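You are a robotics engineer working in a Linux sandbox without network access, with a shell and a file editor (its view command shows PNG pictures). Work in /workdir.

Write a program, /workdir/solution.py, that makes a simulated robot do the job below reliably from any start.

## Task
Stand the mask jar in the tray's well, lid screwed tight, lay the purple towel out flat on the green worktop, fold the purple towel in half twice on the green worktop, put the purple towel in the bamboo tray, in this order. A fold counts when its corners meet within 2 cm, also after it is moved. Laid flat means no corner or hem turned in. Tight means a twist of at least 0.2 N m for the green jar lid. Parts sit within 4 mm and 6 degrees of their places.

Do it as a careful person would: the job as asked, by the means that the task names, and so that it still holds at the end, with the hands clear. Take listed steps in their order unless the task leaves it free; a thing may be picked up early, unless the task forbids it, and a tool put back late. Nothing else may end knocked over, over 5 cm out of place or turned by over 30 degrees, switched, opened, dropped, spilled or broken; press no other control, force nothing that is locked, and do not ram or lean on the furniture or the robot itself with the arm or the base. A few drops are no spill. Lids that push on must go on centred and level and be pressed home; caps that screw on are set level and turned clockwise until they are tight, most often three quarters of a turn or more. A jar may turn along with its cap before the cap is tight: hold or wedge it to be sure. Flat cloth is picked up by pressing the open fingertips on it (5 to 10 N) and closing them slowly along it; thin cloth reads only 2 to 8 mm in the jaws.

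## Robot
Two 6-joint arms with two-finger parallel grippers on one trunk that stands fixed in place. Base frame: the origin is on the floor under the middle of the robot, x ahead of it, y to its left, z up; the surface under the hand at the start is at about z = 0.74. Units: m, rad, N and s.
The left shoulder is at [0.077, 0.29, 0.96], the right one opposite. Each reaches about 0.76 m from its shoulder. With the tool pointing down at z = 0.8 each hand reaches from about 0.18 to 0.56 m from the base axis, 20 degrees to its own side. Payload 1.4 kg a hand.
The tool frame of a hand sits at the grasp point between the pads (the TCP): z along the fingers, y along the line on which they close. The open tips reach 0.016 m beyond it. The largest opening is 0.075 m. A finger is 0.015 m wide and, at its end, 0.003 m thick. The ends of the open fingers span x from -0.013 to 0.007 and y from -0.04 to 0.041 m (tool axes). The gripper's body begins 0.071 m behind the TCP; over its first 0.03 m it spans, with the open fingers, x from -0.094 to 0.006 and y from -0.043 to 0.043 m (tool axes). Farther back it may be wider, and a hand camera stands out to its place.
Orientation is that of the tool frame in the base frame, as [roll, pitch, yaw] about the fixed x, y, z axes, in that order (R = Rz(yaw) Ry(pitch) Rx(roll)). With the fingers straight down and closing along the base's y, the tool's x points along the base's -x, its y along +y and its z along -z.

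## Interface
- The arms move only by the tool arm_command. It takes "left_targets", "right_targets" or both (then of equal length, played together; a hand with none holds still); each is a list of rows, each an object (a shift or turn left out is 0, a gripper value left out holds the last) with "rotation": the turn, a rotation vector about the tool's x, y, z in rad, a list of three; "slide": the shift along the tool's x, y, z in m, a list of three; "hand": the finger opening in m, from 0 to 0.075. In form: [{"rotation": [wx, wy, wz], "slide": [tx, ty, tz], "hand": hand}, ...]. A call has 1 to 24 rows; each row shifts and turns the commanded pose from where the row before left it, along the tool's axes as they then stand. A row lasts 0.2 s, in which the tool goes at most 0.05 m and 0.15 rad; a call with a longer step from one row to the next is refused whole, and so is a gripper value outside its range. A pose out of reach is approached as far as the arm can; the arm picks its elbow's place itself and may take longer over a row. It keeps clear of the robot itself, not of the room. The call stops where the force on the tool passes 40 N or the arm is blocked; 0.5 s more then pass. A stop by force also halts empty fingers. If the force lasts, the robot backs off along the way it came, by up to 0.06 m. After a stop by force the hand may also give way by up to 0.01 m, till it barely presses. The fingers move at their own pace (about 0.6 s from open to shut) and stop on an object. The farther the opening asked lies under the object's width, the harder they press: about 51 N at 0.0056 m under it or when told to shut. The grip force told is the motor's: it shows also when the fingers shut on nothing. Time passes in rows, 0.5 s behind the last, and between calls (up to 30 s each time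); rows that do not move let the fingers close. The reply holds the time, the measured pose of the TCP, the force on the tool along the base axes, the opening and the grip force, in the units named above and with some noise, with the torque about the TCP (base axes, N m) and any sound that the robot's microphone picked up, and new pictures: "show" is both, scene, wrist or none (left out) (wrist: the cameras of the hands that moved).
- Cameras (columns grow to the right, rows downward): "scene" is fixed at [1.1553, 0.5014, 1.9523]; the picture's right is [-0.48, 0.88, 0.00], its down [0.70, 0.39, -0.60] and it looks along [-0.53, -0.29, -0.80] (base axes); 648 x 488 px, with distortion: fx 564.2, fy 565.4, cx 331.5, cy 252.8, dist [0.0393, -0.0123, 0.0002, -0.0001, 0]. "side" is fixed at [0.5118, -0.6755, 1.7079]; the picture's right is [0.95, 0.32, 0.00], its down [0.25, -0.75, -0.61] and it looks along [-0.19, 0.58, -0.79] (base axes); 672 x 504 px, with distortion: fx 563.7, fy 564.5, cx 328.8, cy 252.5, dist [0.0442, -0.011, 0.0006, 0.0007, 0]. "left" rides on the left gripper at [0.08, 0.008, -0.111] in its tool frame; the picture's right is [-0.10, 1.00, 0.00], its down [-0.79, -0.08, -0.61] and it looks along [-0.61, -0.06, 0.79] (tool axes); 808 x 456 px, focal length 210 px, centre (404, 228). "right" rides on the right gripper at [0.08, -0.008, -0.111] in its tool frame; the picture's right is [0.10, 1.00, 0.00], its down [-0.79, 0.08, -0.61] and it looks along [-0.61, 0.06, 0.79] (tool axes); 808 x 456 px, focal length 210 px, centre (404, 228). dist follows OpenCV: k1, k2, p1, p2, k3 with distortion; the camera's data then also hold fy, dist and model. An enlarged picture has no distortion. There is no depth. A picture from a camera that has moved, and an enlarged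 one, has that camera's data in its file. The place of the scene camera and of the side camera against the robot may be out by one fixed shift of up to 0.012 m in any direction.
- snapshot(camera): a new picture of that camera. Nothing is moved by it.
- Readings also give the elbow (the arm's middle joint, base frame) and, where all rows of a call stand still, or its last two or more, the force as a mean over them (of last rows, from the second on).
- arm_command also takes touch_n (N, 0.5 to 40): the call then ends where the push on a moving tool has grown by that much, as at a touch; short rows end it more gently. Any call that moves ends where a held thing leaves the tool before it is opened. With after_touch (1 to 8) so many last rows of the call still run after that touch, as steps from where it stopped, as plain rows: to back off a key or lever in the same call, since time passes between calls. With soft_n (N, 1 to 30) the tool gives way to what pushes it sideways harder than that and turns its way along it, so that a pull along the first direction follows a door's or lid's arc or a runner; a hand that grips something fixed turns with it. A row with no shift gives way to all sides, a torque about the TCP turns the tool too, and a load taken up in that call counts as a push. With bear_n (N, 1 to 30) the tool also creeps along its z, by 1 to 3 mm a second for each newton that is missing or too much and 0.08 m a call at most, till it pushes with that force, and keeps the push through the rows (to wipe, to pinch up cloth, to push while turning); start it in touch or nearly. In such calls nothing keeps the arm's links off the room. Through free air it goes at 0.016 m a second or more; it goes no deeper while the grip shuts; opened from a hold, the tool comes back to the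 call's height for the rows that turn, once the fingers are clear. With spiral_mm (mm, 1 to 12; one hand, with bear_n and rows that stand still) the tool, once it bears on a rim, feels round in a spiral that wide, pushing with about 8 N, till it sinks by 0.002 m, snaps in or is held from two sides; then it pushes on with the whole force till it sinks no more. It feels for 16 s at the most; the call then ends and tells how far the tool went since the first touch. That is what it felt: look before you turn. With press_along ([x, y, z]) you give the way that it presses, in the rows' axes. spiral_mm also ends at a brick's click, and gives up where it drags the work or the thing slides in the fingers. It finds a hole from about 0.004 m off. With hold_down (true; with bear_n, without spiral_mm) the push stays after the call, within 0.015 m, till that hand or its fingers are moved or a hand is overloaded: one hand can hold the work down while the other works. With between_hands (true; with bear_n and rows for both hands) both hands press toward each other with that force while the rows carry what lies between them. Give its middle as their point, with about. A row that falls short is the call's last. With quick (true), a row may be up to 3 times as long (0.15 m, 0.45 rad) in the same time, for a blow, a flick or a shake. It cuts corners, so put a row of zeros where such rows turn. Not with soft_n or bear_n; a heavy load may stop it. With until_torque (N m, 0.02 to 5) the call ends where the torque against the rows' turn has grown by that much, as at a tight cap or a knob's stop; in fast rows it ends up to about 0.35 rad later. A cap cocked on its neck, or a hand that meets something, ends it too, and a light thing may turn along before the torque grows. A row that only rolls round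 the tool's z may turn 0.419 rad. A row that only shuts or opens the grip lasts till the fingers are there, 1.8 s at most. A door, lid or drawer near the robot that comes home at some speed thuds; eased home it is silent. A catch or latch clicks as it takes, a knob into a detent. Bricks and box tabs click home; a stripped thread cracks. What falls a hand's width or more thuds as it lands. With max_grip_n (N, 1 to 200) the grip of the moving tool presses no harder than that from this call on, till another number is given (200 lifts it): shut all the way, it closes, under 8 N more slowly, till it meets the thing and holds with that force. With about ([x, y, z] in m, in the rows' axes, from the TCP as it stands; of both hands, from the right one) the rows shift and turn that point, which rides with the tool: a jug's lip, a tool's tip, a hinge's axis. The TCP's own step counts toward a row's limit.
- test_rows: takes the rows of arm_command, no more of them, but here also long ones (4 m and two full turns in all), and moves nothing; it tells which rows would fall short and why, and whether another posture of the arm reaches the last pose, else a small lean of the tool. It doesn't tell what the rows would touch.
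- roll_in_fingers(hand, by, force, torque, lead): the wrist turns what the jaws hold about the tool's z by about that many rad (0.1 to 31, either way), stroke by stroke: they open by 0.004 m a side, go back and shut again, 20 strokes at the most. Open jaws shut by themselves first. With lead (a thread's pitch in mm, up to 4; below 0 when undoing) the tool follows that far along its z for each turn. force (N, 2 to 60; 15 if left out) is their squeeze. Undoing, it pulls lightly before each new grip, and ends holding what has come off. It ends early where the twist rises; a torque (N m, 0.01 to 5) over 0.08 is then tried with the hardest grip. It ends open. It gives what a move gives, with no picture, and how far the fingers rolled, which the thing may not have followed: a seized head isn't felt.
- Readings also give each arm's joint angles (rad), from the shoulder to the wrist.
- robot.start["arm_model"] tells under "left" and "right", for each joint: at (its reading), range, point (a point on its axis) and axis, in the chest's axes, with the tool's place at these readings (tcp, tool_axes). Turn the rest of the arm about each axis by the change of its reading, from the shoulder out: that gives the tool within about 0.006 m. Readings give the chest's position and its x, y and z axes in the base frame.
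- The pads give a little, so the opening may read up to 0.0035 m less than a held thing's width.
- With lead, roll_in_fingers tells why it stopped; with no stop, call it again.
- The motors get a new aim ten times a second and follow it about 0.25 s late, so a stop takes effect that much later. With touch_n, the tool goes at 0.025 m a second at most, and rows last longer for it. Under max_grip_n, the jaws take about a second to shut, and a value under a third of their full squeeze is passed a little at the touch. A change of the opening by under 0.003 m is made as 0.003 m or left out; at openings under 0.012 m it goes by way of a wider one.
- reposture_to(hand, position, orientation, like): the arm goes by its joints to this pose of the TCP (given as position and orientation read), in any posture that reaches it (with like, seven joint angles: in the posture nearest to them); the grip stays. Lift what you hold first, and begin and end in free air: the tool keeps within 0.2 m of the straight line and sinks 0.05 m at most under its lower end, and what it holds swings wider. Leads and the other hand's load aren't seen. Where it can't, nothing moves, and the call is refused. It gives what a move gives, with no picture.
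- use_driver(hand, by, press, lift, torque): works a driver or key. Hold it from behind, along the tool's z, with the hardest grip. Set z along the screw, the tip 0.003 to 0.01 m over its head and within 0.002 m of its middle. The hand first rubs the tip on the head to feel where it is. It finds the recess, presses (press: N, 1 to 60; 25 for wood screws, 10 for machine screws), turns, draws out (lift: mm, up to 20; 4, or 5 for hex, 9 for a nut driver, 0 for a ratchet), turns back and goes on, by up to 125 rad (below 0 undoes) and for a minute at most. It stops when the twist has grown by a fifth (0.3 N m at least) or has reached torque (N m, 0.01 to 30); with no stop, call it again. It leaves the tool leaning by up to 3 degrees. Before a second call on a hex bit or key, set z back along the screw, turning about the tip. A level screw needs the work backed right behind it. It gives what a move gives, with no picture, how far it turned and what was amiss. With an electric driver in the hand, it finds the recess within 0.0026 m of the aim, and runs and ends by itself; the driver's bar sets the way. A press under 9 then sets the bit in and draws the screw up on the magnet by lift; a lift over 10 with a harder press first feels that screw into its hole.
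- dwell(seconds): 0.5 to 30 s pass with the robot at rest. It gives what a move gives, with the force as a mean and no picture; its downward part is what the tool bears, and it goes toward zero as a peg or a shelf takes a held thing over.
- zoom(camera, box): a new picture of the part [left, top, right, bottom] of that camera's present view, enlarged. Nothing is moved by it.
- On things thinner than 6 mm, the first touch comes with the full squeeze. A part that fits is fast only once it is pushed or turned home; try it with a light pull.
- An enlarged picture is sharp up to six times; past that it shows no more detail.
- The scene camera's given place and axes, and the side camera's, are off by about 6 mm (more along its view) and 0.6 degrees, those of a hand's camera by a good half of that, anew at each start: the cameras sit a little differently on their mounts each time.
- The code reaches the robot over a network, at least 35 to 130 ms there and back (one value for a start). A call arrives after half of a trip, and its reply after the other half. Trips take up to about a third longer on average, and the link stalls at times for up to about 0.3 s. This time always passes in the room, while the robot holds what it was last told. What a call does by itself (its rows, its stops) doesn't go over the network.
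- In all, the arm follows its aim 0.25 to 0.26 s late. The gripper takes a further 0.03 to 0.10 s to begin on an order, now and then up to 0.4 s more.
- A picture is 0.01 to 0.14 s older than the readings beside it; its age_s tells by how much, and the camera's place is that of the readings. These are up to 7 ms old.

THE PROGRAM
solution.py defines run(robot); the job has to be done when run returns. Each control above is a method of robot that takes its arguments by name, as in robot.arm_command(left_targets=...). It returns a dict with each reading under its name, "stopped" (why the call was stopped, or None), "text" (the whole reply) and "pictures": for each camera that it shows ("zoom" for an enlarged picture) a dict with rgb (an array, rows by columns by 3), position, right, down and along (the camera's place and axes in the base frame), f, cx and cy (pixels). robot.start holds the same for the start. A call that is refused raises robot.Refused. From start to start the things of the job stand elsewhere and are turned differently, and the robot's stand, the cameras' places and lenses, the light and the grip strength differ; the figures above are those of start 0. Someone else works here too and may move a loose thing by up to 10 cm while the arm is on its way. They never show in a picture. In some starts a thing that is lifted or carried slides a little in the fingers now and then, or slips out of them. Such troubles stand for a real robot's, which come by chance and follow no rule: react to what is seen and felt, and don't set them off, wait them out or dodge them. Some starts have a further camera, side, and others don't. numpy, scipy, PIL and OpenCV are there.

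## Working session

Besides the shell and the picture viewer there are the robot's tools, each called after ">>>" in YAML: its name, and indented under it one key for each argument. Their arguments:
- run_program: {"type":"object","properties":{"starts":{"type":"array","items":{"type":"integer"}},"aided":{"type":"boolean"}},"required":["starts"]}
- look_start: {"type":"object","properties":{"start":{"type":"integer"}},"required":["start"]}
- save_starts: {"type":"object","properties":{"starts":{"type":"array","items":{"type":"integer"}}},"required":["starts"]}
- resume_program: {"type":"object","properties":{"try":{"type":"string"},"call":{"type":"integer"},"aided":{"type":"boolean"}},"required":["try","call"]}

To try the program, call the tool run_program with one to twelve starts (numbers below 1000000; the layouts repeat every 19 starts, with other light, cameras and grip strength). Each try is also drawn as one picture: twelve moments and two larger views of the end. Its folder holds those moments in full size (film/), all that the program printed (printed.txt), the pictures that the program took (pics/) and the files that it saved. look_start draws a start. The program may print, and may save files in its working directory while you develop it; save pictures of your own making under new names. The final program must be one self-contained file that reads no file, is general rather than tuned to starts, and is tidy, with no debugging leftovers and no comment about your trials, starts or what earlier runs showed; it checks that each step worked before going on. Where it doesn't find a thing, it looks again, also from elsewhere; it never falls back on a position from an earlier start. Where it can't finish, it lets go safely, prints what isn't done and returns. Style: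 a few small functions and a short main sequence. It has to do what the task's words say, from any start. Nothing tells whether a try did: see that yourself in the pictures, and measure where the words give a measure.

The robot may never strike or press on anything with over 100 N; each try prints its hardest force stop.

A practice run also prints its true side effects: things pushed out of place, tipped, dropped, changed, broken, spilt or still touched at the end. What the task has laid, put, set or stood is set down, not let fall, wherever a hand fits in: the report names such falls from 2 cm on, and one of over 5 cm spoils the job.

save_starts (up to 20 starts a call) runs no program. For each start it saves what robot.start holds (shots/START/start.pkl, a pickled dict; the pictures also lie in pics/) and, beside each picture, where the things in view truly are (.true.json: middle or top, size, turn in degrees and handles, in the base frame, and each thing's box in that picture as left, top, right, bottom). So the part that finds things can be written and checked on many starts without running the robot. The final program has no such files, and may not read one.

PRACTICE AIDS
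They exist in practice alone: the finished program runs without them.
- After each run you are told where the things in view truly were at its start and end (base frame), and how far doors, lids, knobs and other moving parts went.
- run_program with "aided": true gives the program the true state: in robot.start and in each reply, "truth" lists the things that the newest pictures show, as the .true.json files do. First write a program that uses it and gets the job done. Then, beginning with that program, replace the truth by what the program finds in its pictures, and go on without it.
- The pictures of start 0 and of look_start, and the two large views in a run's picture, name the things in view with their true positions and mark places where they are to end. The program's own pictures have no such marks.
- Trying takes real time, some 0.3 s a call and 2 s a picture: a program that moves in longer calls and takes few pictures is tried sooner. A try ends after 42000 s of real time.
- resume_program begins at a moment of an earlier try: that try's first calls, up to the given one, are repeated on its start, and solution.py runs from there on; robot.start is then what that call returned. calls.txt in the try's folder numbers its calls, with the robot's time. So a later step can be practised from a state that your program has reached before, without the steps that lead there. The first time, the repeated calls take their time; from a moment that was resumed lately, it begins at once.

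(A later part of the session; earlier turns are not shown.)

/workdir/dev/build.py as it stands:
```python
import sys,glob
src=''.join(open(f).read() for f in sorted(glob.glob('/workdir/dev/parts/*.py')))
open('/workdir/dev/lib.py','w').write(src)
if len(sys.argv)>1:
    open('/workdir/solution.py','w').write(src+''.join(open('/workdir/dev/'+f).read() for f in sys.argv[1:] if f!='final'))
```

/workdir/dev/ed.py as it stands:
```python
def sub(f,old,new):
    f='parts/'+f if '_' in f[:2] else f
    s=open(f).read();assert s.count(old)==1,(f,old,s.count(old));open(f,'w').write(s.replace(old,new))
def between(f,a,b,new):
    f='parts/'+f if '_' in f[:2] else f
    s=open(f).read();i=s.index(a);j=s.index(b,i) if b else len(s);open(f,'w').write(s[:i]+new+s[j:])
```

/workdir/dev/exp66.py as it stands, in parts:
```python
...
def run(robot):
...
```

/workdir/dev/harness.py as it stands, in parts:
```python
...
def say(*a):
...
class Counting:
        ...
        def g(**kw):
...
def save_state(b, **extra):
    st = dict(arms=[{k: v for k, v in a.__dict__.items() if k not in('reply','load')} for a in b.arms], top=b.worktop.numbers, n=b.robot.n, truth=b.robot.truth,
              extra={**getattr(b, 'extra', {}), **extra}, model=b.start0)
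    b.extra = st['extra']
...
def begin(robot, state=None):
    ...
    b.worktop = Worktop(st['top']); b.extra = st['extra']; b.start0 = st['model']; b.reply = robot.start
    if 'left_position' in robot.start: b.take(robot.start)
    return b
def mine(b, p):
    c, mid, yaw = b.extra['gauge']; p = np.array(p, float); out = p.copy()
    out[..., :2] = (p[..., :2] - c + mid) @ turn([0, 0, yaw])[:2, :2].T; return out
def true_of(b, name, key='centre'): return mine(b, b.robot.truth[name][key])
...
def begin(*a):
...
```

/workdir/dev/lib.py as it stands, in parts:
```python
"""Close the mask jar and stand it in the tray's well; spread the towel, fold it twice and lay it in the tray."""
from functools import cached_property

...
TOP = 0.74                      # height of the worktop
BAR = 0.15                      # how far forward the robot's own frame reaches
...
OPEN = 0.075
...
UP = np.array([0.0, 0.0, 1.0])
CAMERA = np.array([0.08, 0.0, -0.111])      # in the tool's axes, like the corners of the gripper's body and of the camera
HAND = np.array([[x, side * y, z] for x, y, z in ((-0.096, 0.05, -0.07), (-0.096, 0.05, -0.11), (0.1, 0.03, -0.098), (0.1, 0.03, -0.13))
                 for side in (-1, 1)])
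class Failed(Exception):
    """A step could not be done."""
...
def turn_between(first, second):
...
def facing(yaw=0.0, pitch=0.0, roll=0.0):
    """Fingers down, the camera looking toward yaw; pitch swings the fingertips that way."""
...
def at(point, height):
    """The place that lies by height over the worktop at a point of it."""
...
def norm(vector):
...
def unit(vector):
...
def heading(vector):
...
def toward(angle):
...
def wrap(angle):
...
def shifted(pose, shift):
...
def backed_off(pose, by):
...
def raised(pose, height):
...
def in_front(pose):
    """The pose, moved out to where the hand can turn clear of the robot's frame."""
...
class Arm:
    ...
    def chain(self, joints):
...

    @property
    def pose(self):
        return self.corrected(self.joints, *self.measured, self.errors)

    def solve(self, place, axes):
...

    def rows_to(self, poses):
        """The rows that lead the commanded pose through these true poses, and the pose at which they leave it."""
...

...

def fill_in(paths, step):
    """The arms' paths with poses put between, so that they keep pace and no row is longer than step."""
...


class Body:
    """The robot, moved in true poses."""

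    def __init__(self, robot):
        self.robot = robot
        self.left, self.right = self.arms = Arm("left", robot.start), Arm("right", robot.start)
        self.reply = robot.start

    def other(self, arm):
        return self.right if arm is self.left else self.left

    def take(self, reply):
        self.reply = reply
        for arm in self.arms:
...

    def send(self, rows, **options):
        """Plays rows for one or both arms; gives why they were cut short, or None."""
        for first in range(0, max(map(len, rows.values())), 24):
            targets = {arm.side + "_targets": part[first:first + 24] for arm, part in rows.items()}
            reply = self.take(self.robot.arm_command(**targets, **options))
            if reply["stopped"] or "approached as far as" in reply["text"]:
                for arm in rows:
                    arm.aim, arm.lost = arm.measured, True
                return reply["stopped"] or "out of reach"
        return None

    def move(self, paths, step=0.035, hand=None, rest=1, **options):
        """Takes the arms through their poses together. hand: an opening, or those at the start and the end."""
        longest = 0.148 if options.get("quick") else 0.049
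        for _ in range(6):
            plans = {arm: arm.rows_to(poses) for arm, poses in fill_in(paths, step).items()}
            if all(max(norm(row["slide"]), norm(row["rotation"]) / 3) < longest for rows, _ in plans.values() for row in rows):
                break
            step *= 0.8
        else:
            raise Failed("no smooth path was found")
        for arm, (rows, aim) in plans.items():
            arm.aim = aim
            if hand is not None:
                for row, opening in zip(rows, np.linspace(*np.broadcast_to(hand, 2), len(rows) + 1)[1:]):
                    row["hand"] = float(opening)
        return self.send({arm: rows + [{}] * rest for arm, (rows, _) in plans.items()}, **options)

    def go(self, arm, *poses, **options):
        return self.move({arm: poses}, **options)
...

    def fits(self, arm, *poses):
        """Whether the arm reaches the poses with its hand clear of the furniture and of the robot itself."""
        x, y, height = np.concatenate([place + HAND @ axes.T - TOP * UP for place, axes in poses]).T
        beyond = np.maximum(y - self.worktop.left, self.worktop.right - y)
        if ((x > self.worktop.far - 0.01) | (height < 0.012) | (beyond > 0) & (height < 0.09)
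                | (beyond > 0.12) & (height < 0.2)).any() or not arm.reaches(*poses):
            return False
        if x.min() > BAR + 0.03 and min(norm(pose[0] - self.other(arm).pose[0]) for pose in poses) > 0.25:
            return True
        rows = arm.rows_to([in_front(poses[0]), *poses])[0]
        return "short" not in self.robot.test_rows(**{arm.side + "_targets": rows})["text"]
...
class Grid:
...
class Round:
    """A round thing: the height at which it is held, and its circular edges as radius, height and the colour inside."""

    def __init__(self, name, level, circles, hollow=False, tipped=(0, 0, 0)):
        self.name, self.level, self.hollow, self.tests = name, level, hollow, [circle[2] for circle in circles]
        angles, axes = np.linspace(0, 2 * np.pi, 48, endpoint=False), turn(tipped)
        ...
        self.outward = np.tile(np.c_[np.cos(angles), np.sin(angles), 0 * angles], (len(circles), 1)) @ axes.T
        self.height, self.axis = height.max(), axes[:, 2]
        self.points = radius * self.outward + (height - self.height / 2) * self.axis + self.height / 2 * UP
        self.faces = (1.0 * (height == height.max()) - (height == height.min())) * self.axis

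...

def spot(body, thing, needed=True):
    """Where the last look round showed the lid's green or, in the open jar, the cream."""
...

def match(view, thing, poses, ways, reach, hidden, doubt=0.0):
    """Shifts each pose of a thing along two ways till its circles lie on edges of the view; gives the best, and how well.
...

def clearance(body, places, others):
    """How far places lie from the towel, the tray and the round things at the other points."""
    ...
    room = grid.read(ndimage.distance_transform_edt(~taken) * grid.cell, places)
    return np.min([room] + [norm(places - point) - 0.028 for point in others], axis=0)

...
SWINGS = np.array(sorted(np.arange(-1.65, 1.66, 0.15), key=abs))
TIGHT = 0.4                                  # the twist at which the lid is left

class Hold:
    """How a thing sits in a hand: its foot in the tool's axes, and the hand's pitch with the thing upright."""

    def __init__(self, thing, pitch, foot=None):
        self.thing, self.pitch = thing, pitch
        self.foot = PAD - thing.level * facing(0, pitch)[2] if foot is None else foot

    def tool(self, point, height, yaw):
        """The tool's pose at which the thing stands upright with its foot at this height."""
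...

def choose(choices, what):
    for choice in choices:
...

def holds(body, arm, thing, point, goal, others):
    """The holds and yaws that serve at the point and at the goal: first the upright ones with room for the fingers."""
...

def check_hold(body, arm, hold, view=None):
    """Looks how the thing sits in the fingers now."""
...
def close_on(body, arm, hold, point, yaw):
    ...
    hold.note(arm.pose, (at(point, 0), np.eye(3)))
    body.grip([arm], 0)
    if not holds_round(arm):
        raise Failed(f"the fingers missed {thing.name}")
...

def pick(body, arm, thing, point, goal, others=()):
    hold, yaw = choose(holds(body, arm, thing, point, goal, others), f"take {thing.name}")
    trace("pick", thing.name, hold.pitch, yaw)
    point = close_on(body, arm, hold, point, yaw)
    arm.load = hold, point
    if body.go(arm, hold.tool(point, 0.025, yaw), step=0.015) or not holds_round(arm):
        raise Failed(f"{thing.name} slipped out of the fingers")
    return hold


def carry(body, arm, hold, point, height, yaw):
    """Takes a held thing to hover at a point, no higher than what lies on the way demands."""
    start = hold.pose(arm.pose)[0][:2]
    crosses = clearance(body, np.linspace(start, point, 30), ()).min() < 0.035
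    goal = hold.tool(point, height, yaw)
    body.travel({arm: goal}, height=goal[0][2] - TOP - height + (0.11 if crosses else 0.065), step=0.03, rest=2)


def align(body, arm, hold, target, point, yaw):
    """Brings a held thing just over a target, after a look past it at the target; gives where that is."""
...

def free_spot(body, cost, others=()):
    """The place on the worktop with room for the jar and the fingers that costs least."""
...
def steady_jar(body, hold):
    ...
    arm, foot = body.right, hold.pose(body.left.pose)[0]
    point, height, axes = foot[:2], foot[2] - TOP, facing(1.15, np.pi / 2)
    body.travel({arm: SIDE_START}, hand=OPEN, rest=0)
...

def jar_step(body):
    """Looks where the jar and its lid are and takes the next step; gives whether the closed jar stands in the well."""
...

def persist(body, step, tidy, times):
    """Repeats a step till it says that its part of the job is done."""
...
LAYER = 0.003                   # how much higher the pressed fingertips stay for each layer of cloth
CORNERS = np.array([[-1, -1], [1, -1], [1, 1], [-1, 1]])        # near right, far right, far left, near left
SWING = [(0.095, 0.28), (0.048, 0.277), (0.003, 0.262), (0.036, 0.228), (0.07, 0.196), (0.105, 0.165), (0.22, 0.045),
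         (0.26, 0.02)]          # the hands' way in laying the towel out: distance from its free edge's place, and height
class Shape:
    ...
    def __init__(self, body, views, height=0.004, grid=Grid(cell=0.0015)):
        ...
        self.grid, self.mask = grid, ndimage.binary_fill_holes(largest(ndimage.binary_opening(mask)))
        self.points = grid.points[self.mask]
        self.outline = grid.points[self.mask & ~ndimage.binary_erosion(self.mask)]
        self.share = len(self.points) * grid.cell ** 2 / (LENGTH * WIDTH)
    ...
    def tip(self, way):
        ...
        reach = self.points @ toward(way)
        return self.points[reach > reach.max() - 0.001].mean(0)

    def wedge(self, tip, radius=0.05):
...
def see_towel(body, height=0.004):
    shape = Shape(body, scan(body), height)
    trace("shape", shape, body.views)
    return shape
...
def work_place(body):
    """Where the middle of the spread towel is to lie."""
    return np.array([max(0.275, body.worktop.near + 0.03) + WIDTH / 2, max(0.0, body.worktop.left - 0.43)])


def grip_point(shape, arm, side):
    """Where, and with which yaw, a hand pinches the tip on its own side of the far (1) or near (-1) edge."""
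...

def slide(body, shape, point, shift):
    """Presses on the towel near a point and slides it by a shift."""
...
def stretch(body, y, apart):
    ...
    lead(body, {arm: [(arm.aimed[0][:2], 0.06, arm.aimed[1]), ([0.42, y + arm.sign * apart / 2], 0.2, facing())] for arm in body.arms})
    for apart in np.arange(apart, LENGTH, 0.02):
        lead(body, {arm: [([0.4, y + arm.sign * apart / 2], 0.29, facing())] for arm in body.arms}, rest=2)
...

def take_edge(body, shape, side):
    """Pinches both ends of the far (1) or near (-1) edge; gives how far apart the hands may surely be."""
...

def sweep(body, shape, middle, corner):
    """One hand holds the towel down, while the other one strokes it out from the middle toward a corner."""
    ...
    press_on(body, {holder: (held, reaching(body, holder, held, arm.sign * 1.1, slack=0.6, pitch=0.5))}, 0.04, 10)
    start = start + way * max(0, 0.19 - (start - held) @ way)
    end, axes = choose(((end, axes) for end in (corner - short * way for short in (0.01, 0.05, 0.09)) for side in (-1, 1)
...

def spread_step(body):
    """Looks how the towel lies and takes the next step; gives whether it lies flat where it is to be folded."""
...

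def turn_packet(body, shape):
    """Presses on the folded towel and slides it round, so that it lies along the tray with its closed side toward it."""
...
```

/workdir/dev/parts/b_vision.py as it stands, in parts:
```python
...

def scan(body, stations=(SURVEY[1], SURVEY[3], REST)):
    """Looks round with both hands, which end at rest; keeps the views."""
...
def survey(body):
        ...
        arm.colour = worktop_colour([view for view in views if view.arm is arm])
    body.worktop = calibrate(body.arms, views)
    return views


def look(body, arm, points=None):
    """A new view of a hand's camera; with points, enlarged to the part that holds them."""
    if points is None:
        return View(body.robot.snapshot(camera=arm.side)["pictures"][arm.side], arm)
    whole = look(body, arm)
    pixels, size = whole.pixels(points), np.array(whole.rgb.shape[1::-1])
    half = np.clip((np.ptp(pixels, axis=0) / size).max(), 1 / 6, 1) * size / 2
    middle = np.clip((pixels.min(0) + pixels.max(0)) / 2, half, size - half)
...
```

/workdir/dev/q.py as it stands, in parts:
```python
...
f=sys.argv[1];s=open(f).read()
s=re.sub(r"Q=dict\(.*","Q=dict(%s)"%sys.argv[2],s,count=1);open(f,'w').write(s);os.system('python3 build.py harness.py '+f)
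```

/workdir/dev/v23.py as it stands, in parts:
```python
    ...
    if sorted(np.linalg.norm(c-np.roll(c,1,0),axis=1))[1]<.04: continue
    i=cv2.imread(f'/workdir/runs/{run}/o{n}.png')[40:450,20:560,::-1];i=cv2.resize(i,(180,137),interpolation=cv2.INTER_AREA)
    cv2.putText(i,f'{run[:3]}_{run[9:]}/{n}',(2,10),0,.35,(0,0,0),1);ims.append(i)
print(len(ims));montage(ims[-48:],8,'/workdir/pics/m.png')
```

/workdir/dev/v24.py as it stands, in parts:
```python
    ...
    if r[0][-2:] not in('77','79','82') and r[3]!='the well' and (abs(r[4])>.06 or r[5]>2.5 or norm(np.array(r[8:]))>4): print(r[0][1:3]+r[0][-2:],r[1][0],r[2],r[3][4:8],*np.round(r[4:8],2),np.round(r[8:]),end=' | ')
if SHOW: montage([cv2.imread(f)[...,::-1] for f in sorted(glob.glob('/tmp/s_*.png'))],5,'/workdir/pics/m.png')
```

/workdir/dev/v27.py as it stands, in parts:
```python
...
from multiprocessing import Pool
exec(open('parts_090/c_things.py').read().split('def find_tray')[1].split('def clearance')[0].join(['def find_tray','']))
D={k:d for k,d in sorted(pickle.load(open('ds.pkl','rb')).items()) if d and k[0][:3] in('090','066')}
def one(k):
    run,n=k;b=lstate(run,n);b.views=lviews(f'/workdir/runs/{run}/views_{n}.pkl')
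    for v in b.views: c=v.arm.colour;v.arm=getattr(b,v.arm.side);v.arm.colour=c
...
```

```bash
cd /workdir/dev; python3 - <<'E'
from ed import *
# ---- motion
between('a_motion.py','    def rows_to(self, poses):','    @property\n    def aimed','''    def command(self, pose):
        """What the arm has to be told for the tool to take a true pose."""
        return self.chain(self.solve(pose[0], self.lean(*pose)))[:2]

''')
between('a_motion.py','def fill_in(','class Body:','''def fill_in(paths, step, swing):
    """The arms' paths with poses put between, so that they keep pace and go by no more than step and swing at a time."""
    poses = {arm: [path[0]] for arm, path in paths.items()}
    for goals in zip(*paths.values()):
        legs = {arm: (poses[arm][-1], goal) for arm, goal in zip(paths, goals)}
        count = max(max(norm(goal[0] - last[0]) / step, norm(turn_between(last[1], goal[1])) / swing) for last, goal in legs.values())
        count = int(np.ceil(count - 0.01))
        for arm, leg in legs.items():
            poses[arm] += [blend(*leg, (i + 1) / count) for i in range(count)]
    return poses


def rows_through(poses):
    return [{"slide": ((goal[0] - place) @ axes).tolist(), "rotation": (turn_between(axes, goal[1]) @ axes).tolist()}
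            for (place, axes), goal in zip(poses, poses[1:])]


''')
between('a_motion.py','class Body:','    def other(','''class Body:
    """The robot, moved in true poses, and what it knows of the job."""

    def __init__(self, robot):
        self.robot, self.reply = robot, robot.start
        self.left, self.right = self.arms = Arm("left", robot.start), Arm("right", robot.start)
        self.worktop, self.tray, self.views = None, None, []
        self.tight = False          # whether the lid has been screwed tight
        self.shares = []            # how much of the towel lay open at each step of spreading it
        self.folds = 0
        self.closed = np.pi         # the way that the folded towel's closed long side looks

''')
between('a_motion.py','    def send(self','    def go(self','''    def send(self, rows, **options):
        """Plays rows for one or both arms; gives why they were cut short, or None."""
        for first in range(0, max(map(len, rows.values())), 24):
            targets = {arm.side + "_targets": part[first:first + 24] for arm, part in rows.items()}
            try:
                reply = self.take(self.robot.arm_command(**targets, **options))
                stopped = reply["stopped"] or "approached as far as" in reply["text"]
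            except self.robot.Refused as refusal:
                stopped = str(refusal)
            if stopped:
                for arm in self.arms:
                    arm.aim, arm.lost = arm.measured, True
                return stopped
        return None

    def move(self, paths, step=0.035, hand=None, rest=1, **options):
        """Takes the arms through their poses together. hand: an opening, or those at the start and the end."""
        paths = fill_in({arm: [arm.aimed, *path] for arm, path in paths.items()}, step, step / 0.27)
        paths = fill_in({arm: [arm.aim, *map(arm.command, path[1:])] for arm, path in paths.items()}, 0.049, 0.147)
        rows = {arm: rows_through(path) for arm, path in paths.items()}
        for arm, part in rows.items():
            arm.aim = paths[arm][-1]
            if hand is not None:
                for row, opening in zip(part, np.linspace(*np.broadcast_to(hand, 2), len(part) + 1)[1:]):
                    row["hand"] = float(opening)
        return self.send({arm: part + [{}] * rest for arm, part in rows.items()}, **options)

''')
between('a_motion.py','    def fits(self','        if x.min() > BAR','''    def fits(self, arm, *poses):
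        """Whether the arm reaches the poses with its hand clear of the furniture, the tray and the robot itself."""
        corners = np.concatenate([place + HAND @ axes.T - TOP * UP for place, axes in poses])
        x, y, height = corners.T
        beyond = np.maximum(y - self.worktop.left, self.worktop.right - y)
        needed = np.select([x > self.worktop.far - 0.01, beyond > 0.12, beyond > 0, norm(corners[:, :2] - self.tray.well) < 0.065,
                            self.tray.outside(corners[:, :2]) < 0.02], [np.inf, 0.2, 0.09, 0.07, 0.038], 0.012)
        if (height < needed).any() or not arm.reaches(*poses):
            return False
''')
sub('a_motion.py','rows = arm.rows_to([in_front(poses[0]), *poses])[0]','rows = rows_through([arm.aim, *map(arm.command, [in_front(poses[0]), *poses])])')
# ---- vision
sub('b_vision.py','''    body.worktop = calibrate(body.arms, views)
    return views
''','''    body.worktop = calibrate(body.arms, views)
    body.tray = Tray(body)
    return views


def look_round(body):
    """Looks anew where everything is; a tray that is covered is taken to be where it last showed."""
    scan(body, (SURVEY[1], SURVEY[3], REST))
    with suppress(Failed):
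        body.tray = Tray(body)
''')
sub('b_vision.py','def scan(body, stations=(SURVEY[1], SURVEY[3], REST)):','def scan(body, stations):')
sub('a_motion.py','from functools','from contextlib import suppress\nfrom functools')
# ---- things
sub('c_things.py','hollow=False, tipped=(0, 0, 0)):','hollow=False, tipped=(0, 0, 0), lift=0.0):')
sub('c_things.py','''        self.name, self.level, self.hollow, self.tests = name, level, hollow''','''        self.name, self.level, self.hollow, self.tests = name, level + lift, hollow''')
sub('c_things.py','''        self.height, self.axis = height.max(), axes[:, 2]
        self.points = radius * self.outward + (height - self.height / 2) * self.axis + self.height / 2 * UP
''','''        self.height, self.axis, half = height.max() + lift, axes[:, 2], height.max() / 2
        self.points = radius * self.outward + (height - half) * self.axis + (half + lift) * UP
''')
sub('c_things.py','''and the colour inside."""''','''and the colour inside.
    It may be tipped about its middle, and lie by lift above the worktop."""''')
between('c_things.py','def spot(','def match(','''def spot(body, test, height, least):
    """Where the last look round showed a disc of a colour at a height, with at least this share of it; else None."""
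    grid = Grid(cell=0.003)
    share = ndimage.white_tophat(ndimage.gaussian_filter(grid.share(body.views, test, height)[0], 1), round(0.08 / grid.cell))
    score = ndimage.gaussian_filter(share, 0.012 / grid.cell) * (body.worktop.room(grid.points) > 0.01)
    return grid.points.reshape(-1, 2)[score.argmax()] if score.max() > least else None


def spot_lid(body):
    return spot(body, is_lid, 0.008, 0.2)


def spot_open_jar(body):
    return spot(body, is_cream, 0.043, 0.3)


''')
between('c_things.py','def clearance(','    return np.min([room]','''def clearance(body, places, others=(), tray=True):
    """How far places lie from the towel, the round things at the other points and the tray."""
    grid = Grid(cell=0.004)
    towel = ndimage.binary_opening(grid.share(body.views, is_towel, 0.01)[0] > 0.5, iterations=2)
    room = grid.read(ndimage.distance_transform_edt(~towel) * grid.cell, places)
    if tray:
        room = np.clip(body.tray.outside(places), 0, room)
''')
# ---- jar
between('d_jar.py','def carry(','def align(','''def carry(body, arm, hold, point, height, yaw):
    """Takes a held thing to hover at a point, no higher than what lies on the way demands."""
    way, goal = np.linspace(hold.pose(arm.pose)[0][:2], point, 30), hold.tool(point, height, yaw)
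    over = 0.1 if clearance(body, way, tray=False).min() < 0.03 else 0.065 if clearance(body, way, hold.others).min() < 0.06 else 0.025
    body.travel({arm: goal}, height=goal[0][2] - TOP - height + over, step=0.025, rest=2)


''')
between('d_jar.py','    def __init__(self, thing, pitch, foot=None):','    def tool(','''    def __init__(self, thing, pitch, others=()):
        self.thing, self.pitch, self.others = thing, pitch, others
        self.foot = PAD - thing.level * facing(0, pitch)[2]

''')
sub('d_jar.py','''with the thing upright."""

    def __init__''','''with the thing upright.
    others are the places of the round things that it has to keep clear of."""

    def __init__''')
between('d_jar.py','def holds(body','def check_hold(','''def can_take(body, arm, hold, point, yaw):
    """Whether the hand can come down on a thing at a point, or a little off it, and see it as it does."""
    poses = [hold.tool(point + spare * toward(outward(arm, point)), 0, yaw) for spare in (-0.008, 0.012)]
    in_sight = poses[0][0][0] + poses[0][1][0] @ (CAMERA - 0.03 * UP) > BAR
    return in_sight and all(body.fits(arm, shifted(backed_off(pose, 0.05), 0.04 * UP), pose) for pose in poses)


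def holds(body, arm, thing, point, goal, others):
    """The holds and yaws that serve at the point and at the goal: first the upright ones with room for the fingers."""
    angles = outward(arm, point) + SWINGS
    across = 0.042 * toward(angles + np.pi / 2).T
    room = np.minimum(*clearance(body, np.array([point + across, point - across]), others))
    costs = 60 * np.maximum(0, 0.016 - room) + 0.05 * abs(SWINGS)
    pitches = [pitch for pitch in PITCHES if abs(pitch - 0.2) < 0.7 and can_set(body, arm, Hold(thing, pitch), *goal, 0.015)]
    for _, pitch, yaw in sorted((abs(pitch) + cost, pitch, yaw) for pitch in pitches for cost, yaw in zip(costs, angles)):
        if can_take(body, arm, hold := Hold(thing, pitch, others), point, yaw):
            yield hold, yaw


''')
sub('d_jar.py','def choose(','''def can_set(*how):
    return next(yaws(*how), None) is not None


def choose(''')
sub('d_jar.py','TIGHT = 0.4','PITCHES = np.arange(-0.72, 0.85, 0.12)\nTIGHT = 0.4')
sub('d_jar.py','''def pick(body, arm, thing, point, goal, others=()):
    hold, yaw = choose(holds(body, arm, thing, point, goal, others), f"take {thing.name}")
    trace("pick", thing.name, hold.pitch, yaw)
    point = close_on(body, arm, hold, point, yaw)
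    arm.load = hold, point
    if body.go(arm, hold.tool(point, 0.025, yaw), step=0.015) or not holds_round(arm):
        raise Failed(f"{thing.name} slipped out of the fingers")
    return hold
''','''def lift(body, arm, hold, point, yaw):
    trace("pick", hold.thing.name, hold.pitch, yaw)
    point = close_on(body, arm, hold, point, yaw)
    arm.load = hold, point
    if body.go(arm, hold.tool(point, 0.025, yaw), step=0.015) or not holds_round(arm):
        raise Failed(f"{hold.thing.name} slipped out of the fingers")


def pick(body, arm, thing, point, goal, others=()):
    hold, yaw = choose(holds(body, arm, thing, point, goal, others), f"take {thing.name}")
    lift(body, arm, hold, point, yaw)
    return hold
''')
sub('d_jar.py','def free_spot(','''def feel_down(body, arm, hold, point):
    """Lowers a thing whose place in the fingers is in doubt till it rests, and lets go."""
    yaw = choose(yaws(body, arm, hold, point, 0), f"set {hold.thing.name} down")
    body.go(arm, raised(arm.aimed, 0.08))
    carry(body, arm, hold, point, 0.045, yaw)
    for height in np.arange(0.03, -0.06, -0.005):
        if body.go(arm, hold.tool(point, height, yaw)) or (arm.pose[0] - arm.aimed[0])[2] > 0.005:
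            break
    let_go(body, arm)


def free_spot(''')
between('d_jar.py','''    point, height, axes = foot[:2], foot[2] - TOP''','''    body.grip([arm], 0)
    trace("side", arm, body.left)''','''    height, axes = foot[2] - TOP, facing(1.15, np.pi / 2)
    body.travel({arm: SIDE_START}, hand=OPEN, rest=0)
    body.settle(arm, *(backed_off((foot + 0.015 * UP, axes), by) for by in (0.07, 0.045)))
    view = look(body, arm, surroundings(foot, height + 0.06, height))
    seen = match(view, RAISED_JAR, [(foot, np.eye(3))], axes.T[:2], 0.012, ~view.clear, doubt=2)[0][0]
    trace("measure", view, RAISED_JAR, (seen, np.eye(3)), seen - foot)
    body.settle(arm, *(backed_off((seen + 0.015 * UP, axes), by) for by in (0.02, 0.006, 0)))
''')
between('d_jar.py','def jar_step(','def persist(','''def fallen_jar(body, arm, lid):
    """Looks closely at a closed jar that doesn't stand as it should; gives it as it lies, and where."""
    body.travel({arm: (at(lid, 0.12), facing(outward(arm, lid)))}, rest=2)
    view = look(body, arm, [at(lid + 0.07 * corner, height) for corner in CORNERS for height in (0, 0.07)])
    tips = [(0, 0, 0), (np.pi, 0, 0)] + [(*(np.pi / 2 * toward(way)), 0) for way in np.radians(np.arange(0, 360, 12))]
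    things = [Round("the fallen jar", 0.026, JAR_EDGES, tipped=tip, lift=lift) for tip in tips for lift in (0.001, 0.015, 0.03)]
    fits = [match(view, thing, [(at(lid, 0) - 0.02 * thing.axis * [1, 1, 0], np.eye(3))], np.eye(3)[:2], 0.022, ~view.clear) for thing in things]
    best = np.argmax([score - thing.level for thing, (_, score) in zip(things, fits)])
    trace("measure", view, things[best], *fits[best], things[best].axis / 1e3, things[best].level)
    return things[best], fits[best][0][0][:2]


def stand_up(body, lid):
    """Tips a fallen jar back on its foot or, where the hand can't swing so far there, first brings it nearer."""
    arm = body.left if lid[1] > 0 else body.right
    thing, point = fallen_jar(body, arm, lid)
    goal = free_spot(body, lambda places: abs(norm(places - arm.points[0, :2]) - 0.31) + 0.2 * norm(places - point))
    ends = np.array([pitch for pitch in PITCHES if can_set(body, arm, Hold(thing, pitch), goal, 0)] + [0])
    if abs(thing.axis[2]) < 0.5:
        swings = {heading(thing.axis) + quarter * np.pi / 2: np.pi / 2 * np.cos(quarter * np.pi / 2) for quarter in range(4)}
    else:
        swings = {outward(arm, point) + swing: np.pi / 2 * (thing.axis[2] < 0) for swing in SWINGS}
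    tries = [(2 + abs(pitch), yaw, pitch, pitch) for yaw in swings for pitch in ends]
    tries += [(abs(end - pitch - swing), yaw, pitch, end) for yaw, swing in swings.items() for pitch in PITCHES for end in ends
              if abs(swing) > 1 and abs(end - pitch - swing) < 0.5]
    yaw, pitch, end = choose((how for _, *how in sorted(tries) if can_take(body, arm, Hold(thing, how[1]), point, how[0])), "take the fallen jar")
    trace("right", yaw, pitch, end, goal)
    lift(body, arm, Hold(thing, pitch), point, yaw)
    feel_down(body, arm, Hold(thing, end), goal)


def closing_step(body, jar):
    lid, body.tight = spot_lid(body), False
    if lid is None:
        raise Failed("the lid was not found")
    if outside_zone(body, jar):
        bring_near(body, OPEN_JAR, jar, [lid])
    elif outside_zone(body, lid, -0.07):
        bring_near(body, LID, lid, [jar])
    else:
        put_lid_on(body, lid, jar)


def jar_step(body):
    """Looks where the jar and its lid are and takes the next step; gives whether the closed jar stands in the well."""
    look_round(body)
    jar, shared = spot(body, is_lid, 0.047, 0.62), shared_spot(body)
    trace("step", jar)
    if (open_jar := spot_open_jar(body)) is not None:
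        closing_step(body, open_jar)
    elif jar is None:
        if (lid := spot(body, is_lid, 0.03, 0.08)) is None:
            raise Failed("the jar was not found")
        stand_up(body, lid)
    elif not body.tight and outside_zone(body, jar, -0.02):
        bring_near(body, SHUT_JAR, jar)
    elif not body.tight:
        hold, body.tight = tighten(body, jar), True
        set_down(body, body.left, hold, shared if can_set(body, body.left, hold, shared, 0) else jar)
    elif norm(jar - body.tray.well) < 0.015:
        return True
    elif norm(jar - body.right.points[0, :2]) > norm(shared - body.right.points[0, :2]) + 0.03 and jar[1] > 0:
        move(body, SHUT_JAR, jar, shared)
    else:
        stand_in_well(body, jar, body.tray.well)
    return False


def put_back(body):
    """After a mishap: sets down on a free spot what a hand still carries, and opens the hands."""
    if abs(body.right.pose[1][2, 2]) < 0.5:
        draw_away(body)
    for arm in body.arms:
        if arm.load and holds_round(arm):
            hold, point = arm.load
            feel_down(body, arm, hold, free_spot(body, lambda places: norm(places - point) + 0.5 * norm(places - arm.points[0, :2]), hold.others))
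        elif arm.pose[0][2] < TOP + 0.1:
            let_go(body, arm)


''')
sub('e_towel.py','CORNERS = np.array([[-1, -1], [1, -1], [1, 1], [-1, 1]])        # near right, far right, far left, near left\n','')
sub('a_motion.py','CAMERA = ','CORNERS = np.array([[-1, -1], [1, -1], [1, 1], [-1, 1]])        # near right, far right, far left, near left\nCAMERA = ')
E
python3 build.py; grep -n "rows_to\|find_tray\|spot(" lib.py | cut -c1-120
```

```text
704:def spot(body, test, height, least):
713:    return spot(body, is_lid, 0.008, 0.2)
717:    return spot(body, is_cream, 0.043, 0.3)
989:def free_spot(body, cost, others=()):
1096:def shared_spot(body):
1097:    return free_spot(body, lambda places: np.maximum(*(norm(places - arm.points[0, :2]) for arm in body.arms)))
1105:    move(body, thing, point, free_spot(body, lambda places: 8 * outside_zone(body, places, 0.015) + norm(places - p
1131:    goal = free_spot(body, lambda places: abs(norm(places - arm.points[0, :2]) - 0.31) + 0.2 * norm(places - point)
1161:    jar, shared = spot(body, is_lid, 0.047, 0.62), shared_spot(body)
1166:        if (lid := spot(body, is_lid, 0.03, 0.08)) is None:
1190:            feel_down(body, arm, hold, free_spot(body, lambda places: norm(places - point) + 0.5 * norm(places - ar
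1562:    end, along = find_tray(body)
1599:    arm, (end, along) = body.right, find_tray(body)
1611:    arm, (end, along) = body.right, find_tray(body)
```

```bash
cd /workdir/dev; python3 - <<'E'
from ed import *
sub('e_towel.py','''        self.points = grid.points[self.mask]
''','''        self.doubt = 4 * towel * bare / np.maximum(towel + bare, 1) ** 2
        self.points = grid.points[self.mask]
''')
sub('e_towel.py','''        return self.points[reach > reach.max() - 0.001].mean(0)
''','''        return self.points[(reach > reach.max() - 0.001) & (norm(self.points - self.points[reach.argmax()]) < 0.02)].mean(0)

    def bulk(self, tip, radius=0.05):
        """How wide the band round a tip is on which the views disagree: the thicker the cloth lies, the wider."""
        return self.doubt[norm(self.grid.points - tip) < radius].sum() * self.grid.cell ** 2 / (2 * radius)

    def size(self):
        return np.sort(norm(np.diff(box_round(self.outline)[:3], axis=0)))
''')
sub('e_towel.py','''    shape = Shape(body, scan(body), height)
''','''    look_round(body)
    shape = Shape(body, body.views, height)
''')
sub('e_towel.py','max(0.0, body.worktop.left - 0.43)])','max(0.0, body.tray.middle[1] + 0.375)])')
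between('e_towel.py','def grip_point(','def slide(','''def edge_ends(body, shape, repeats):
    """For each hand the way to its tip: of the two tips that look most like the ends of one long edge.
    The far ones come first; the oftener the towel has lain like this, the more others get their chance."""
    ways = np.radians(np.arange(15, 166, 15))
    tips, costs = [], []
    for arm in body.arms:
        tips.append(np.array([shape.tip(arm.sign * way) for way in ways]))
        usual = norm(tips[-1] - shape.tip(arm.sign * np.pi / 4)) < 0.06
        costs.append(np.array([30 * shape.bulk(tip) + shape.wedge(tip)[1] for tip in tips[-1]]) + usual * (0.2 if repeats else -0.5)
                     + 0.1 * max(0, repeats - 1) * np.sin(40 * tips[-1][:, 0] + 2.4 * repeats * arm.sign))
    apart = norm(tips[0][:, None] - tips[1])
    costs = costs[0][:, None] + costs[1] + 5 * abs(apart - LENGTH) * (shape.share > 0.45) + 2 * ((apart > LENGTH + 0.035) | (apart < 0.1))
    best = np.unravel_index(costs.argmin(), costs.shape)
    return {arm: arm.sign * np.median(ways[norm(found - found[k]) < 0.01]) for arm, found, k in zip(body.arms, tips, best)}


def grip_point(shape, arm, way, side):
    """Where, and with which yaw, a hand pinches the tip along a way, as an end of the far (1) or near (-1) edge."""
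    tip = shape.tip(way)
    inward, half = shape.wedge(tip)
    swing = arm.sign * side * min(half, 0.9)
    return tip + 0.037 * toward(inward + 0.44 * swing), wrap(inward + swing + arm.sign * np.pi / 2)


''')
sub('e_towel.py','for apart in np.arange(apart, LENGTH, 0.02):','for apart in np.arange(apart, 0.42, 0.02):')
between('e_towel.py','def take_edge(','def sweep(','''def take_edge(body, shape, ways, side):
    """Pinches both ends of the far (1) or near (-1) edge; gives how far apart the hands may surely be."""
    left, right = body.arms
    (point, yaw), other = grip_point(shape, left, ways[left], side), grip_point(shape, right, ways[right], side)[0]
    trace("grip", point, yaw)
    pinch(body, {left: (point, reaching(body, left, point, yaw, slack=1.2))}, 0.045, 8)
    if point[1] - other[1] < 0.25:
        point = np.array([max(0.3, min(point[0], other[0])), other[1] + 0.32])
        lead(body, {left: [(left.aimed[0][:2], 0.03, left.aimed[1]), (point, 0.03, facing())]})
        body.travel({right: station(right, SURVEY[1])}, rest=2)
        shape = Shape(body, [look(body, right)])
        trace("shape", shape, [look(body, right)])
    other, yaw = grip_point(shape, right, ways[right], side)
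    trace("grip", other, yaw)
    pinch(body, {right: (other, reaching(body, right, other, yaw, slack=1.2))}, 0.045, 8)
    return np.clip(norm(point - other) - 0.05, 0.23, 0.38)


''')
sub('e_towel.py','0.19 - (start - held) @ way','0.2 - (start - held) @ way')
s=open('parts/e_towel.py').read();s=s[:s.index('def spread_step(')]+'''def fetch(body, shape):
    """Lifts the towel off the tray and lays it on the worktop."""
    arm, place = body.right, work_place(body)
    point = shape.inside(place - [0.1, 0], 0.03)
    pinch(body, {arm: (point, reaching(body, arm, point, 0, slack=1.2))}, 0.045, 8, layers=4)
    lead(body, {arm: [(point, 0.1, facing()), (point + [0.03, 0], 0.36, facing()), (place - [0.05, 0], 0.3, facing()),
                      (place + [-0.03, 0.1], 0.04, facing(0.8, 0.4))]})
    body.grip([arm], OPEN)


def lies_flat(body, shape):
    """Whether the towel lies where it is to be folded, with no corner or hem turned in."""
    if shape.share < 1 - 0.005 * min(4, sum(share > 0.97 for share in body.shares)):
        return False
    angle, ideal, _, missing = shape.survey()
    return missing.max() < 0.011 and abs(angle) < 0.2 and norm(ideal.mean(0) - work_place(body)) < 0.05


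def spread_step(body, shape):
    """Takes the step that brings the towel nearer to lying flat."""
    middle, place = shape.points.mean(0), work_place(body)
    repeats = sum(abs(share - shape.share) < 0.05 for share in body.shares[:-1])
    if (body.tray.outside(shape.points) < 0).mean() > 0.1:
        return fetch(body, shape)
    if shape.share > 0.66:
        angle, ideal, _, missing = shape.survey()
        trace("survey", angle, missing)
        if abs(angle) > 0.75:
            end = -np.sign(angle) * 0.19 * toward(np.array([angle, 0]) + np.pi / 2).T
            return slide(body, shape, middle + end[0], place + end[1] - middle - end[0])
        if missing.max() > 0.02 and repeats % 3 == (shape.share > 0.92):
            return sweep(body, shape, ideal.mean(0), ideal[missing.argmax()])
    ways = edge_ends(body, shape, repeats)
    left, right = tips = np.array([shape.tip(way) for way in ways.values()])
    beyond = norm(tips - [arm.points[0, :2] for arm in body.arms]).max() - 0.595
    if beyond > 0:
        way = unit(place - [0.2, 0.05] - middle)
        return slide(body, shape, middle + 0.1 * shape.share * way, min(beyond + 0.06, 0.2) * way)
    side = np.sign((left - middle) @ toward(heading(left - right) - np.pi / 2))
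    return lay_out(body, -side if repeats % 3 == 2 else side, take_edge(body, shape, ways, side))
'''
open('parts/e_towel.py','w').write(s)
sub('f_fold.py','''    end, along = find_tray(body)
    x, rim = tips_place(arm)[0], (end - 0.172 * along)[1] + 0.095
''','''    x, rim = tips_place(arm)[0], body.tray.middle[1] + 0.095
''')
s=open('parts/f_fold.py').read();s=s[:s.index('def turn_packet(')]+'''def shove(body, start, goal, yaws, layers=4):
    """Presses on the folded towel and slides it from one point and yaw to another."""
    arm = body.right
    press_on(body, {arm: (start, facing(yaws[0]))}, OPEN, 5, layers)
    body.go(arm, *(pressing(arm, point, facing(yaw), 5, layers) for point, yaw in zip(np.linspace(start, goal, 5), np.linspace(*yaws, 5))),
            step=0.02)
    body.go(arm, raised(arm.aimed, 0.08))
    trace("stack", "SHOVED")


def draw_into_tray(body, middle):
    """Takes the folded towel by its closed side and draws it over the rim."""
    arm, tray, angle = body.right, body.tray, body.closed + np.pi / 2
    point = middle + (PACKET[0] / 2 - 0.021) * toward(body.closed) - 0.03 * toward(angle)
    pinch(body, {arm: (point, facing(angle, 0, 0.15))}, OPEN, 12, layers=2)
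    goal, axes = tray.hollow - 0.018 * tray.along, facing(tray.angle - 0.12)
    way = ((0.16, 0.06), (0.12, 0.073), (0.06, 0.077), (0.02, 0.07), (-0.032, 0.035))
    lead(body, {arm: [(point, 0.025, facing(angle)), *((goal + by * tray.left, height, axes) for by, height in way)]}, step=0.02, rest=2)
    trace("drawn", arm)
    body.grip([arm], OPEN)
    body.go(arm, *(shifted(arm.aimed, [*(-0.03 * tray.left), height]) for height in (0.012, 0.08)), step=0.015)
    trace("stack", "END")


def stow_step(body, shape):
    """Takes the next step in putting the folded towel in the tray; gives whether it lies there."""
    tray, (corners, angle) = body.tray, shape.rectangle(PACKET)
    middle, beside = corners.mean(0), tray.hollow + 0.24 * tray.left
    body.closed += wrap(2 * (angle - body.closed)) / 2
    swing = wrap(tray.angle - np.pi / 2 - body.closed)
    over = (abs((shape.outline - tray.hollow) @ np.c_[tray.along, tray.left]) - HOLLOW / 2).max()
    trace("stow", over, middle - tray.hollow, swing)
    if over < 0.003:
        return True
    if norm(middle - tray.hollow) < 0.06:
        shove(body, middle, tray.hollow, (0, swing), layers=6)
    elif tray.outside(shape.outline).min() < -0.01:
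        body.folds = 0
    elif norm(middle - beside) < 0.03 and abs(swing) < 0.2:
        draw_into_tray(body, middle)
    else:
        shove(body, middle, beside, (np.pi / 4 - swing / 2, np.pi / 4 + swing / 2))
    return False


# ---------------------------------------------------------------- the job

def towel_step(body):
    """Looks how the towel lies and takes the next step; gives whether it lies in the tray, folded twice."""
    shape = see_towel(body, (0.004, 0.008, 0.015)[body.folds])
    if body.folds and abs(shape.size() - (STRIP, PACKET)[body.folds - 1]).max() > 0.02:
        print("The fold is not true: the towel is spread out again.")
        trace("REDO", shape.size())
        body.folds = 0
    if body.folds == 2:
        return stow_step(body, shape)
    if body.folds == 1:
        second_fold(body, shape)
        body.folds, body.closed = 2, np.pi
        return False
    body.shares.append(shape.share)
    if lies_flat(body, shape):
        trace("FLAT")
        first_fold(body, shape)
        body.folds, body.shares = 1, []
    else:
        spread_step(body, shape)
    return False
'''
open('parts/f_fold.py','w').write(s)
sub('e_towel.py','LAYER = ','STRIP, PACKET = np.array([0.143, 0.445]), np.array([0.145, 0.228])     # what the towel covers when folded once and twice\nHOLLOW = np.array([0.261, 0.18])                                       # the inside of the tray\'s big compartment\nLAYER = ')
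h=open('harness.py').read()
h=h.replace("extra={**getattr(b, 'extra', {}), **extra}, model=b.start0)","extra={**getattr(b, 'extra', {}), **extra}, model=b.start0, job={k:getattr(b,k) for k in('tight','shares','folds','closed')}, tray=b.tray.__dict__)")
h=h.replace("    if 'left_position' in robot.start: b.take(robot.start)\n","    if 'left_position' in robot.start: b.take(robot.start)\n    b.__dict__.update(st.get('job') or dict(tight=b.extra.get('tight',True),shares=[],folds=0,closed=np.pi))\n    if 'tray' in st: b.tray=Tray.__new__(Tray);b.tray.__dict__.update(st['tray'])\n")
open('harness.py','w').write(h)
E
python3 build.py; cat > v28.py <<'E'
import pickle,numpy as np,cv2,sys
from util import *
from lib import *
from multiprocessing import Pool
K=[(k,r) for a in sys.argv[1:] for k,r in [((a.split('/')[0].replace('_','_start'),int(a.split('/')[1])),int(a.split('/')[2]))]]
def one(kr):
    (run,n),rep=kr;b=lstate(run,n);s=Shape(b,lviews(f'/workdir/runs/{run}/views_{n}.pkl'));I=cv2.imread(f'/workdir/runs/{run}/o{n}.png')[::-1,::-1].copy();g=Grid((.17,-.33),(.75,.4),.0012)
    for r,col,w in((0,(255,0,0),9),(1,(0,255,255),5),(2,(0,0,255),2)):
        t=[g.index(s.tip(x))[::-1].astype(int) for x in edge_ends(b,s,r).values()];cv2.line(I,tuple(t[0].tolist()),tuple(t[1].tolist()),col,w)
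    i=cv2.resize(I[::-1,::-1][0:450,20:560,::-1],(180,150),interpolation=cv2.INTER_AREA);cv2.putText(i,f'{run[9:]}/{n}',(2,10),0,.35,(0,0,0),1);return i
with Pool(2) as p: montage(p.map(one,K),8,'/workdir/pics/m.png')
E
time python3 v28.py $(for n in 166 172 197 216 255 347 366; do echo 090_74/$n/0; done; for n in 163 192 214 266; do echo 090_80/$n/0; done; for n in 180 206 238 257 321; do echo 090_72/$n/0; done; echo 090_73/144/0 090_78/155/0 090_75/198/0 090_75/208/0 066_63/200/0 066_61/207/0 066_58/145/0 066_60/198/0)
```

```text
real	0m9.608s
user	0m16.804s
sys	0m1.785s
```

View /workdir/pics/m.png

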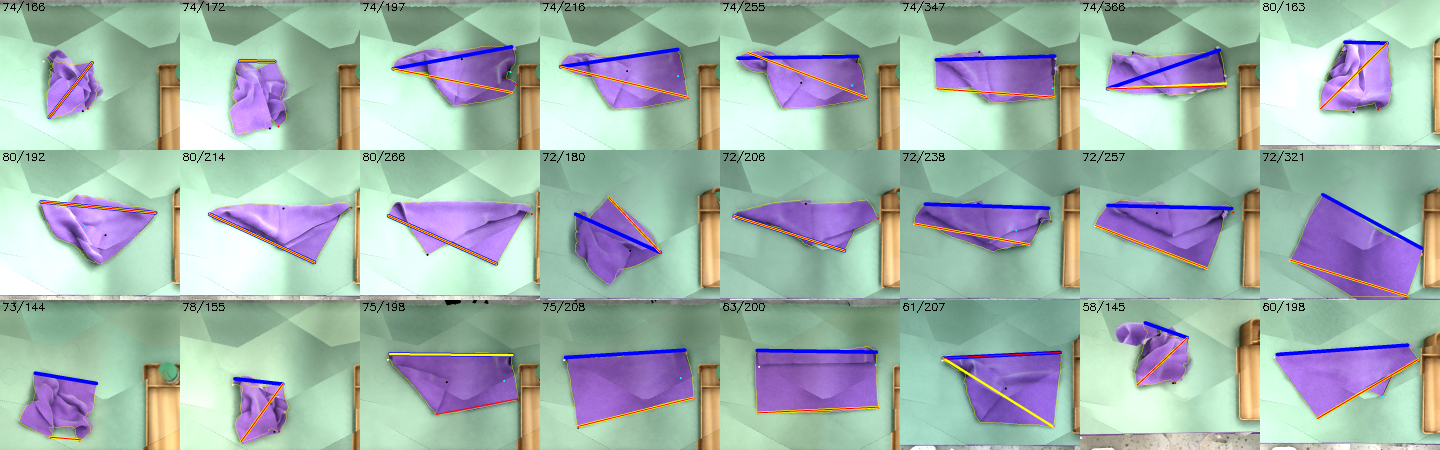

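```bash
cd /workdir/dev; python3 - <<'E'
from ed import *
sub('e_towel.py','usual * (0.2 if repeats else -0.5)','usual * (0.2 if repeats else -1 if heap else -0.15)')
sub('e_towel.py','''    ways = np.radians(np.arange(15, 166, 15))
''','''    ways, heap = np.radians(np.arange(15, 166, 15)), shape.share < 0.45
''')
sub('e_towel.py','* (shape.share > 0.45) +','* (not heap) +')
E
cat > exp67.py <<'E'
def run(robot):
    t=time.time();b=begin(robot);rng=np.random.default_rng(int(abs(b.left.errors[0])*1e7))
    def lid_on(b):
        look_round(b);j=spot_open_jar(b)
        if j is None: return True
        closing_step(b,j)
    def upright(b):
        look_round(b);j=b.jar=spot(b,is_lid,.047,.62);T=b.robot.truth['mask jar'];trace('step',j,'TRUE',true_of(b,'mask jar')-TOP*UP,T['tilt'])
        if j is not None: return True
        l=spot(b,is_lid,.03,.08)
        if l is None: raise RuntimeError('lost')
        stand_up(b,l)
    try:
        persist(b,lid_on,put_back,5)
        for k in range(4):
            persist(b,upright,put_back,5)
            a=b.left if b.jar[1]>-.05 else b.right
            g=Shape(b,b.views).points.mean(0) if k==2 else free_spot(b,lambda p,q=rng.uniform([.3,-.1],[.6,.3]):norm(p-q))
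            h=pick(b,a,SHUT_JAR,b.jar,(b.jar,0));yaw=outward(a,g)+rng.uniform(-.7,.7)
            b.travel({a:(at(g,.11 if k==2 else .06),facing(yaw,h.pitch+1.))},rest=2);b.grip([a],OPEN);a.load=None;say('DROP',g*1e3)
        persist(b,upright,put_back,5)
        persist(b,jar_step,put_back,9);say('JAR DONE')
    except Failed as e: say('FAILED',e)
    except Exception:
        import traceback;say(traceback.format_exc())
    say('wall',time.time()-t,b.reply['t'])
E
python3 build.py harness.py exp67.py
```

```text
(no output)
```

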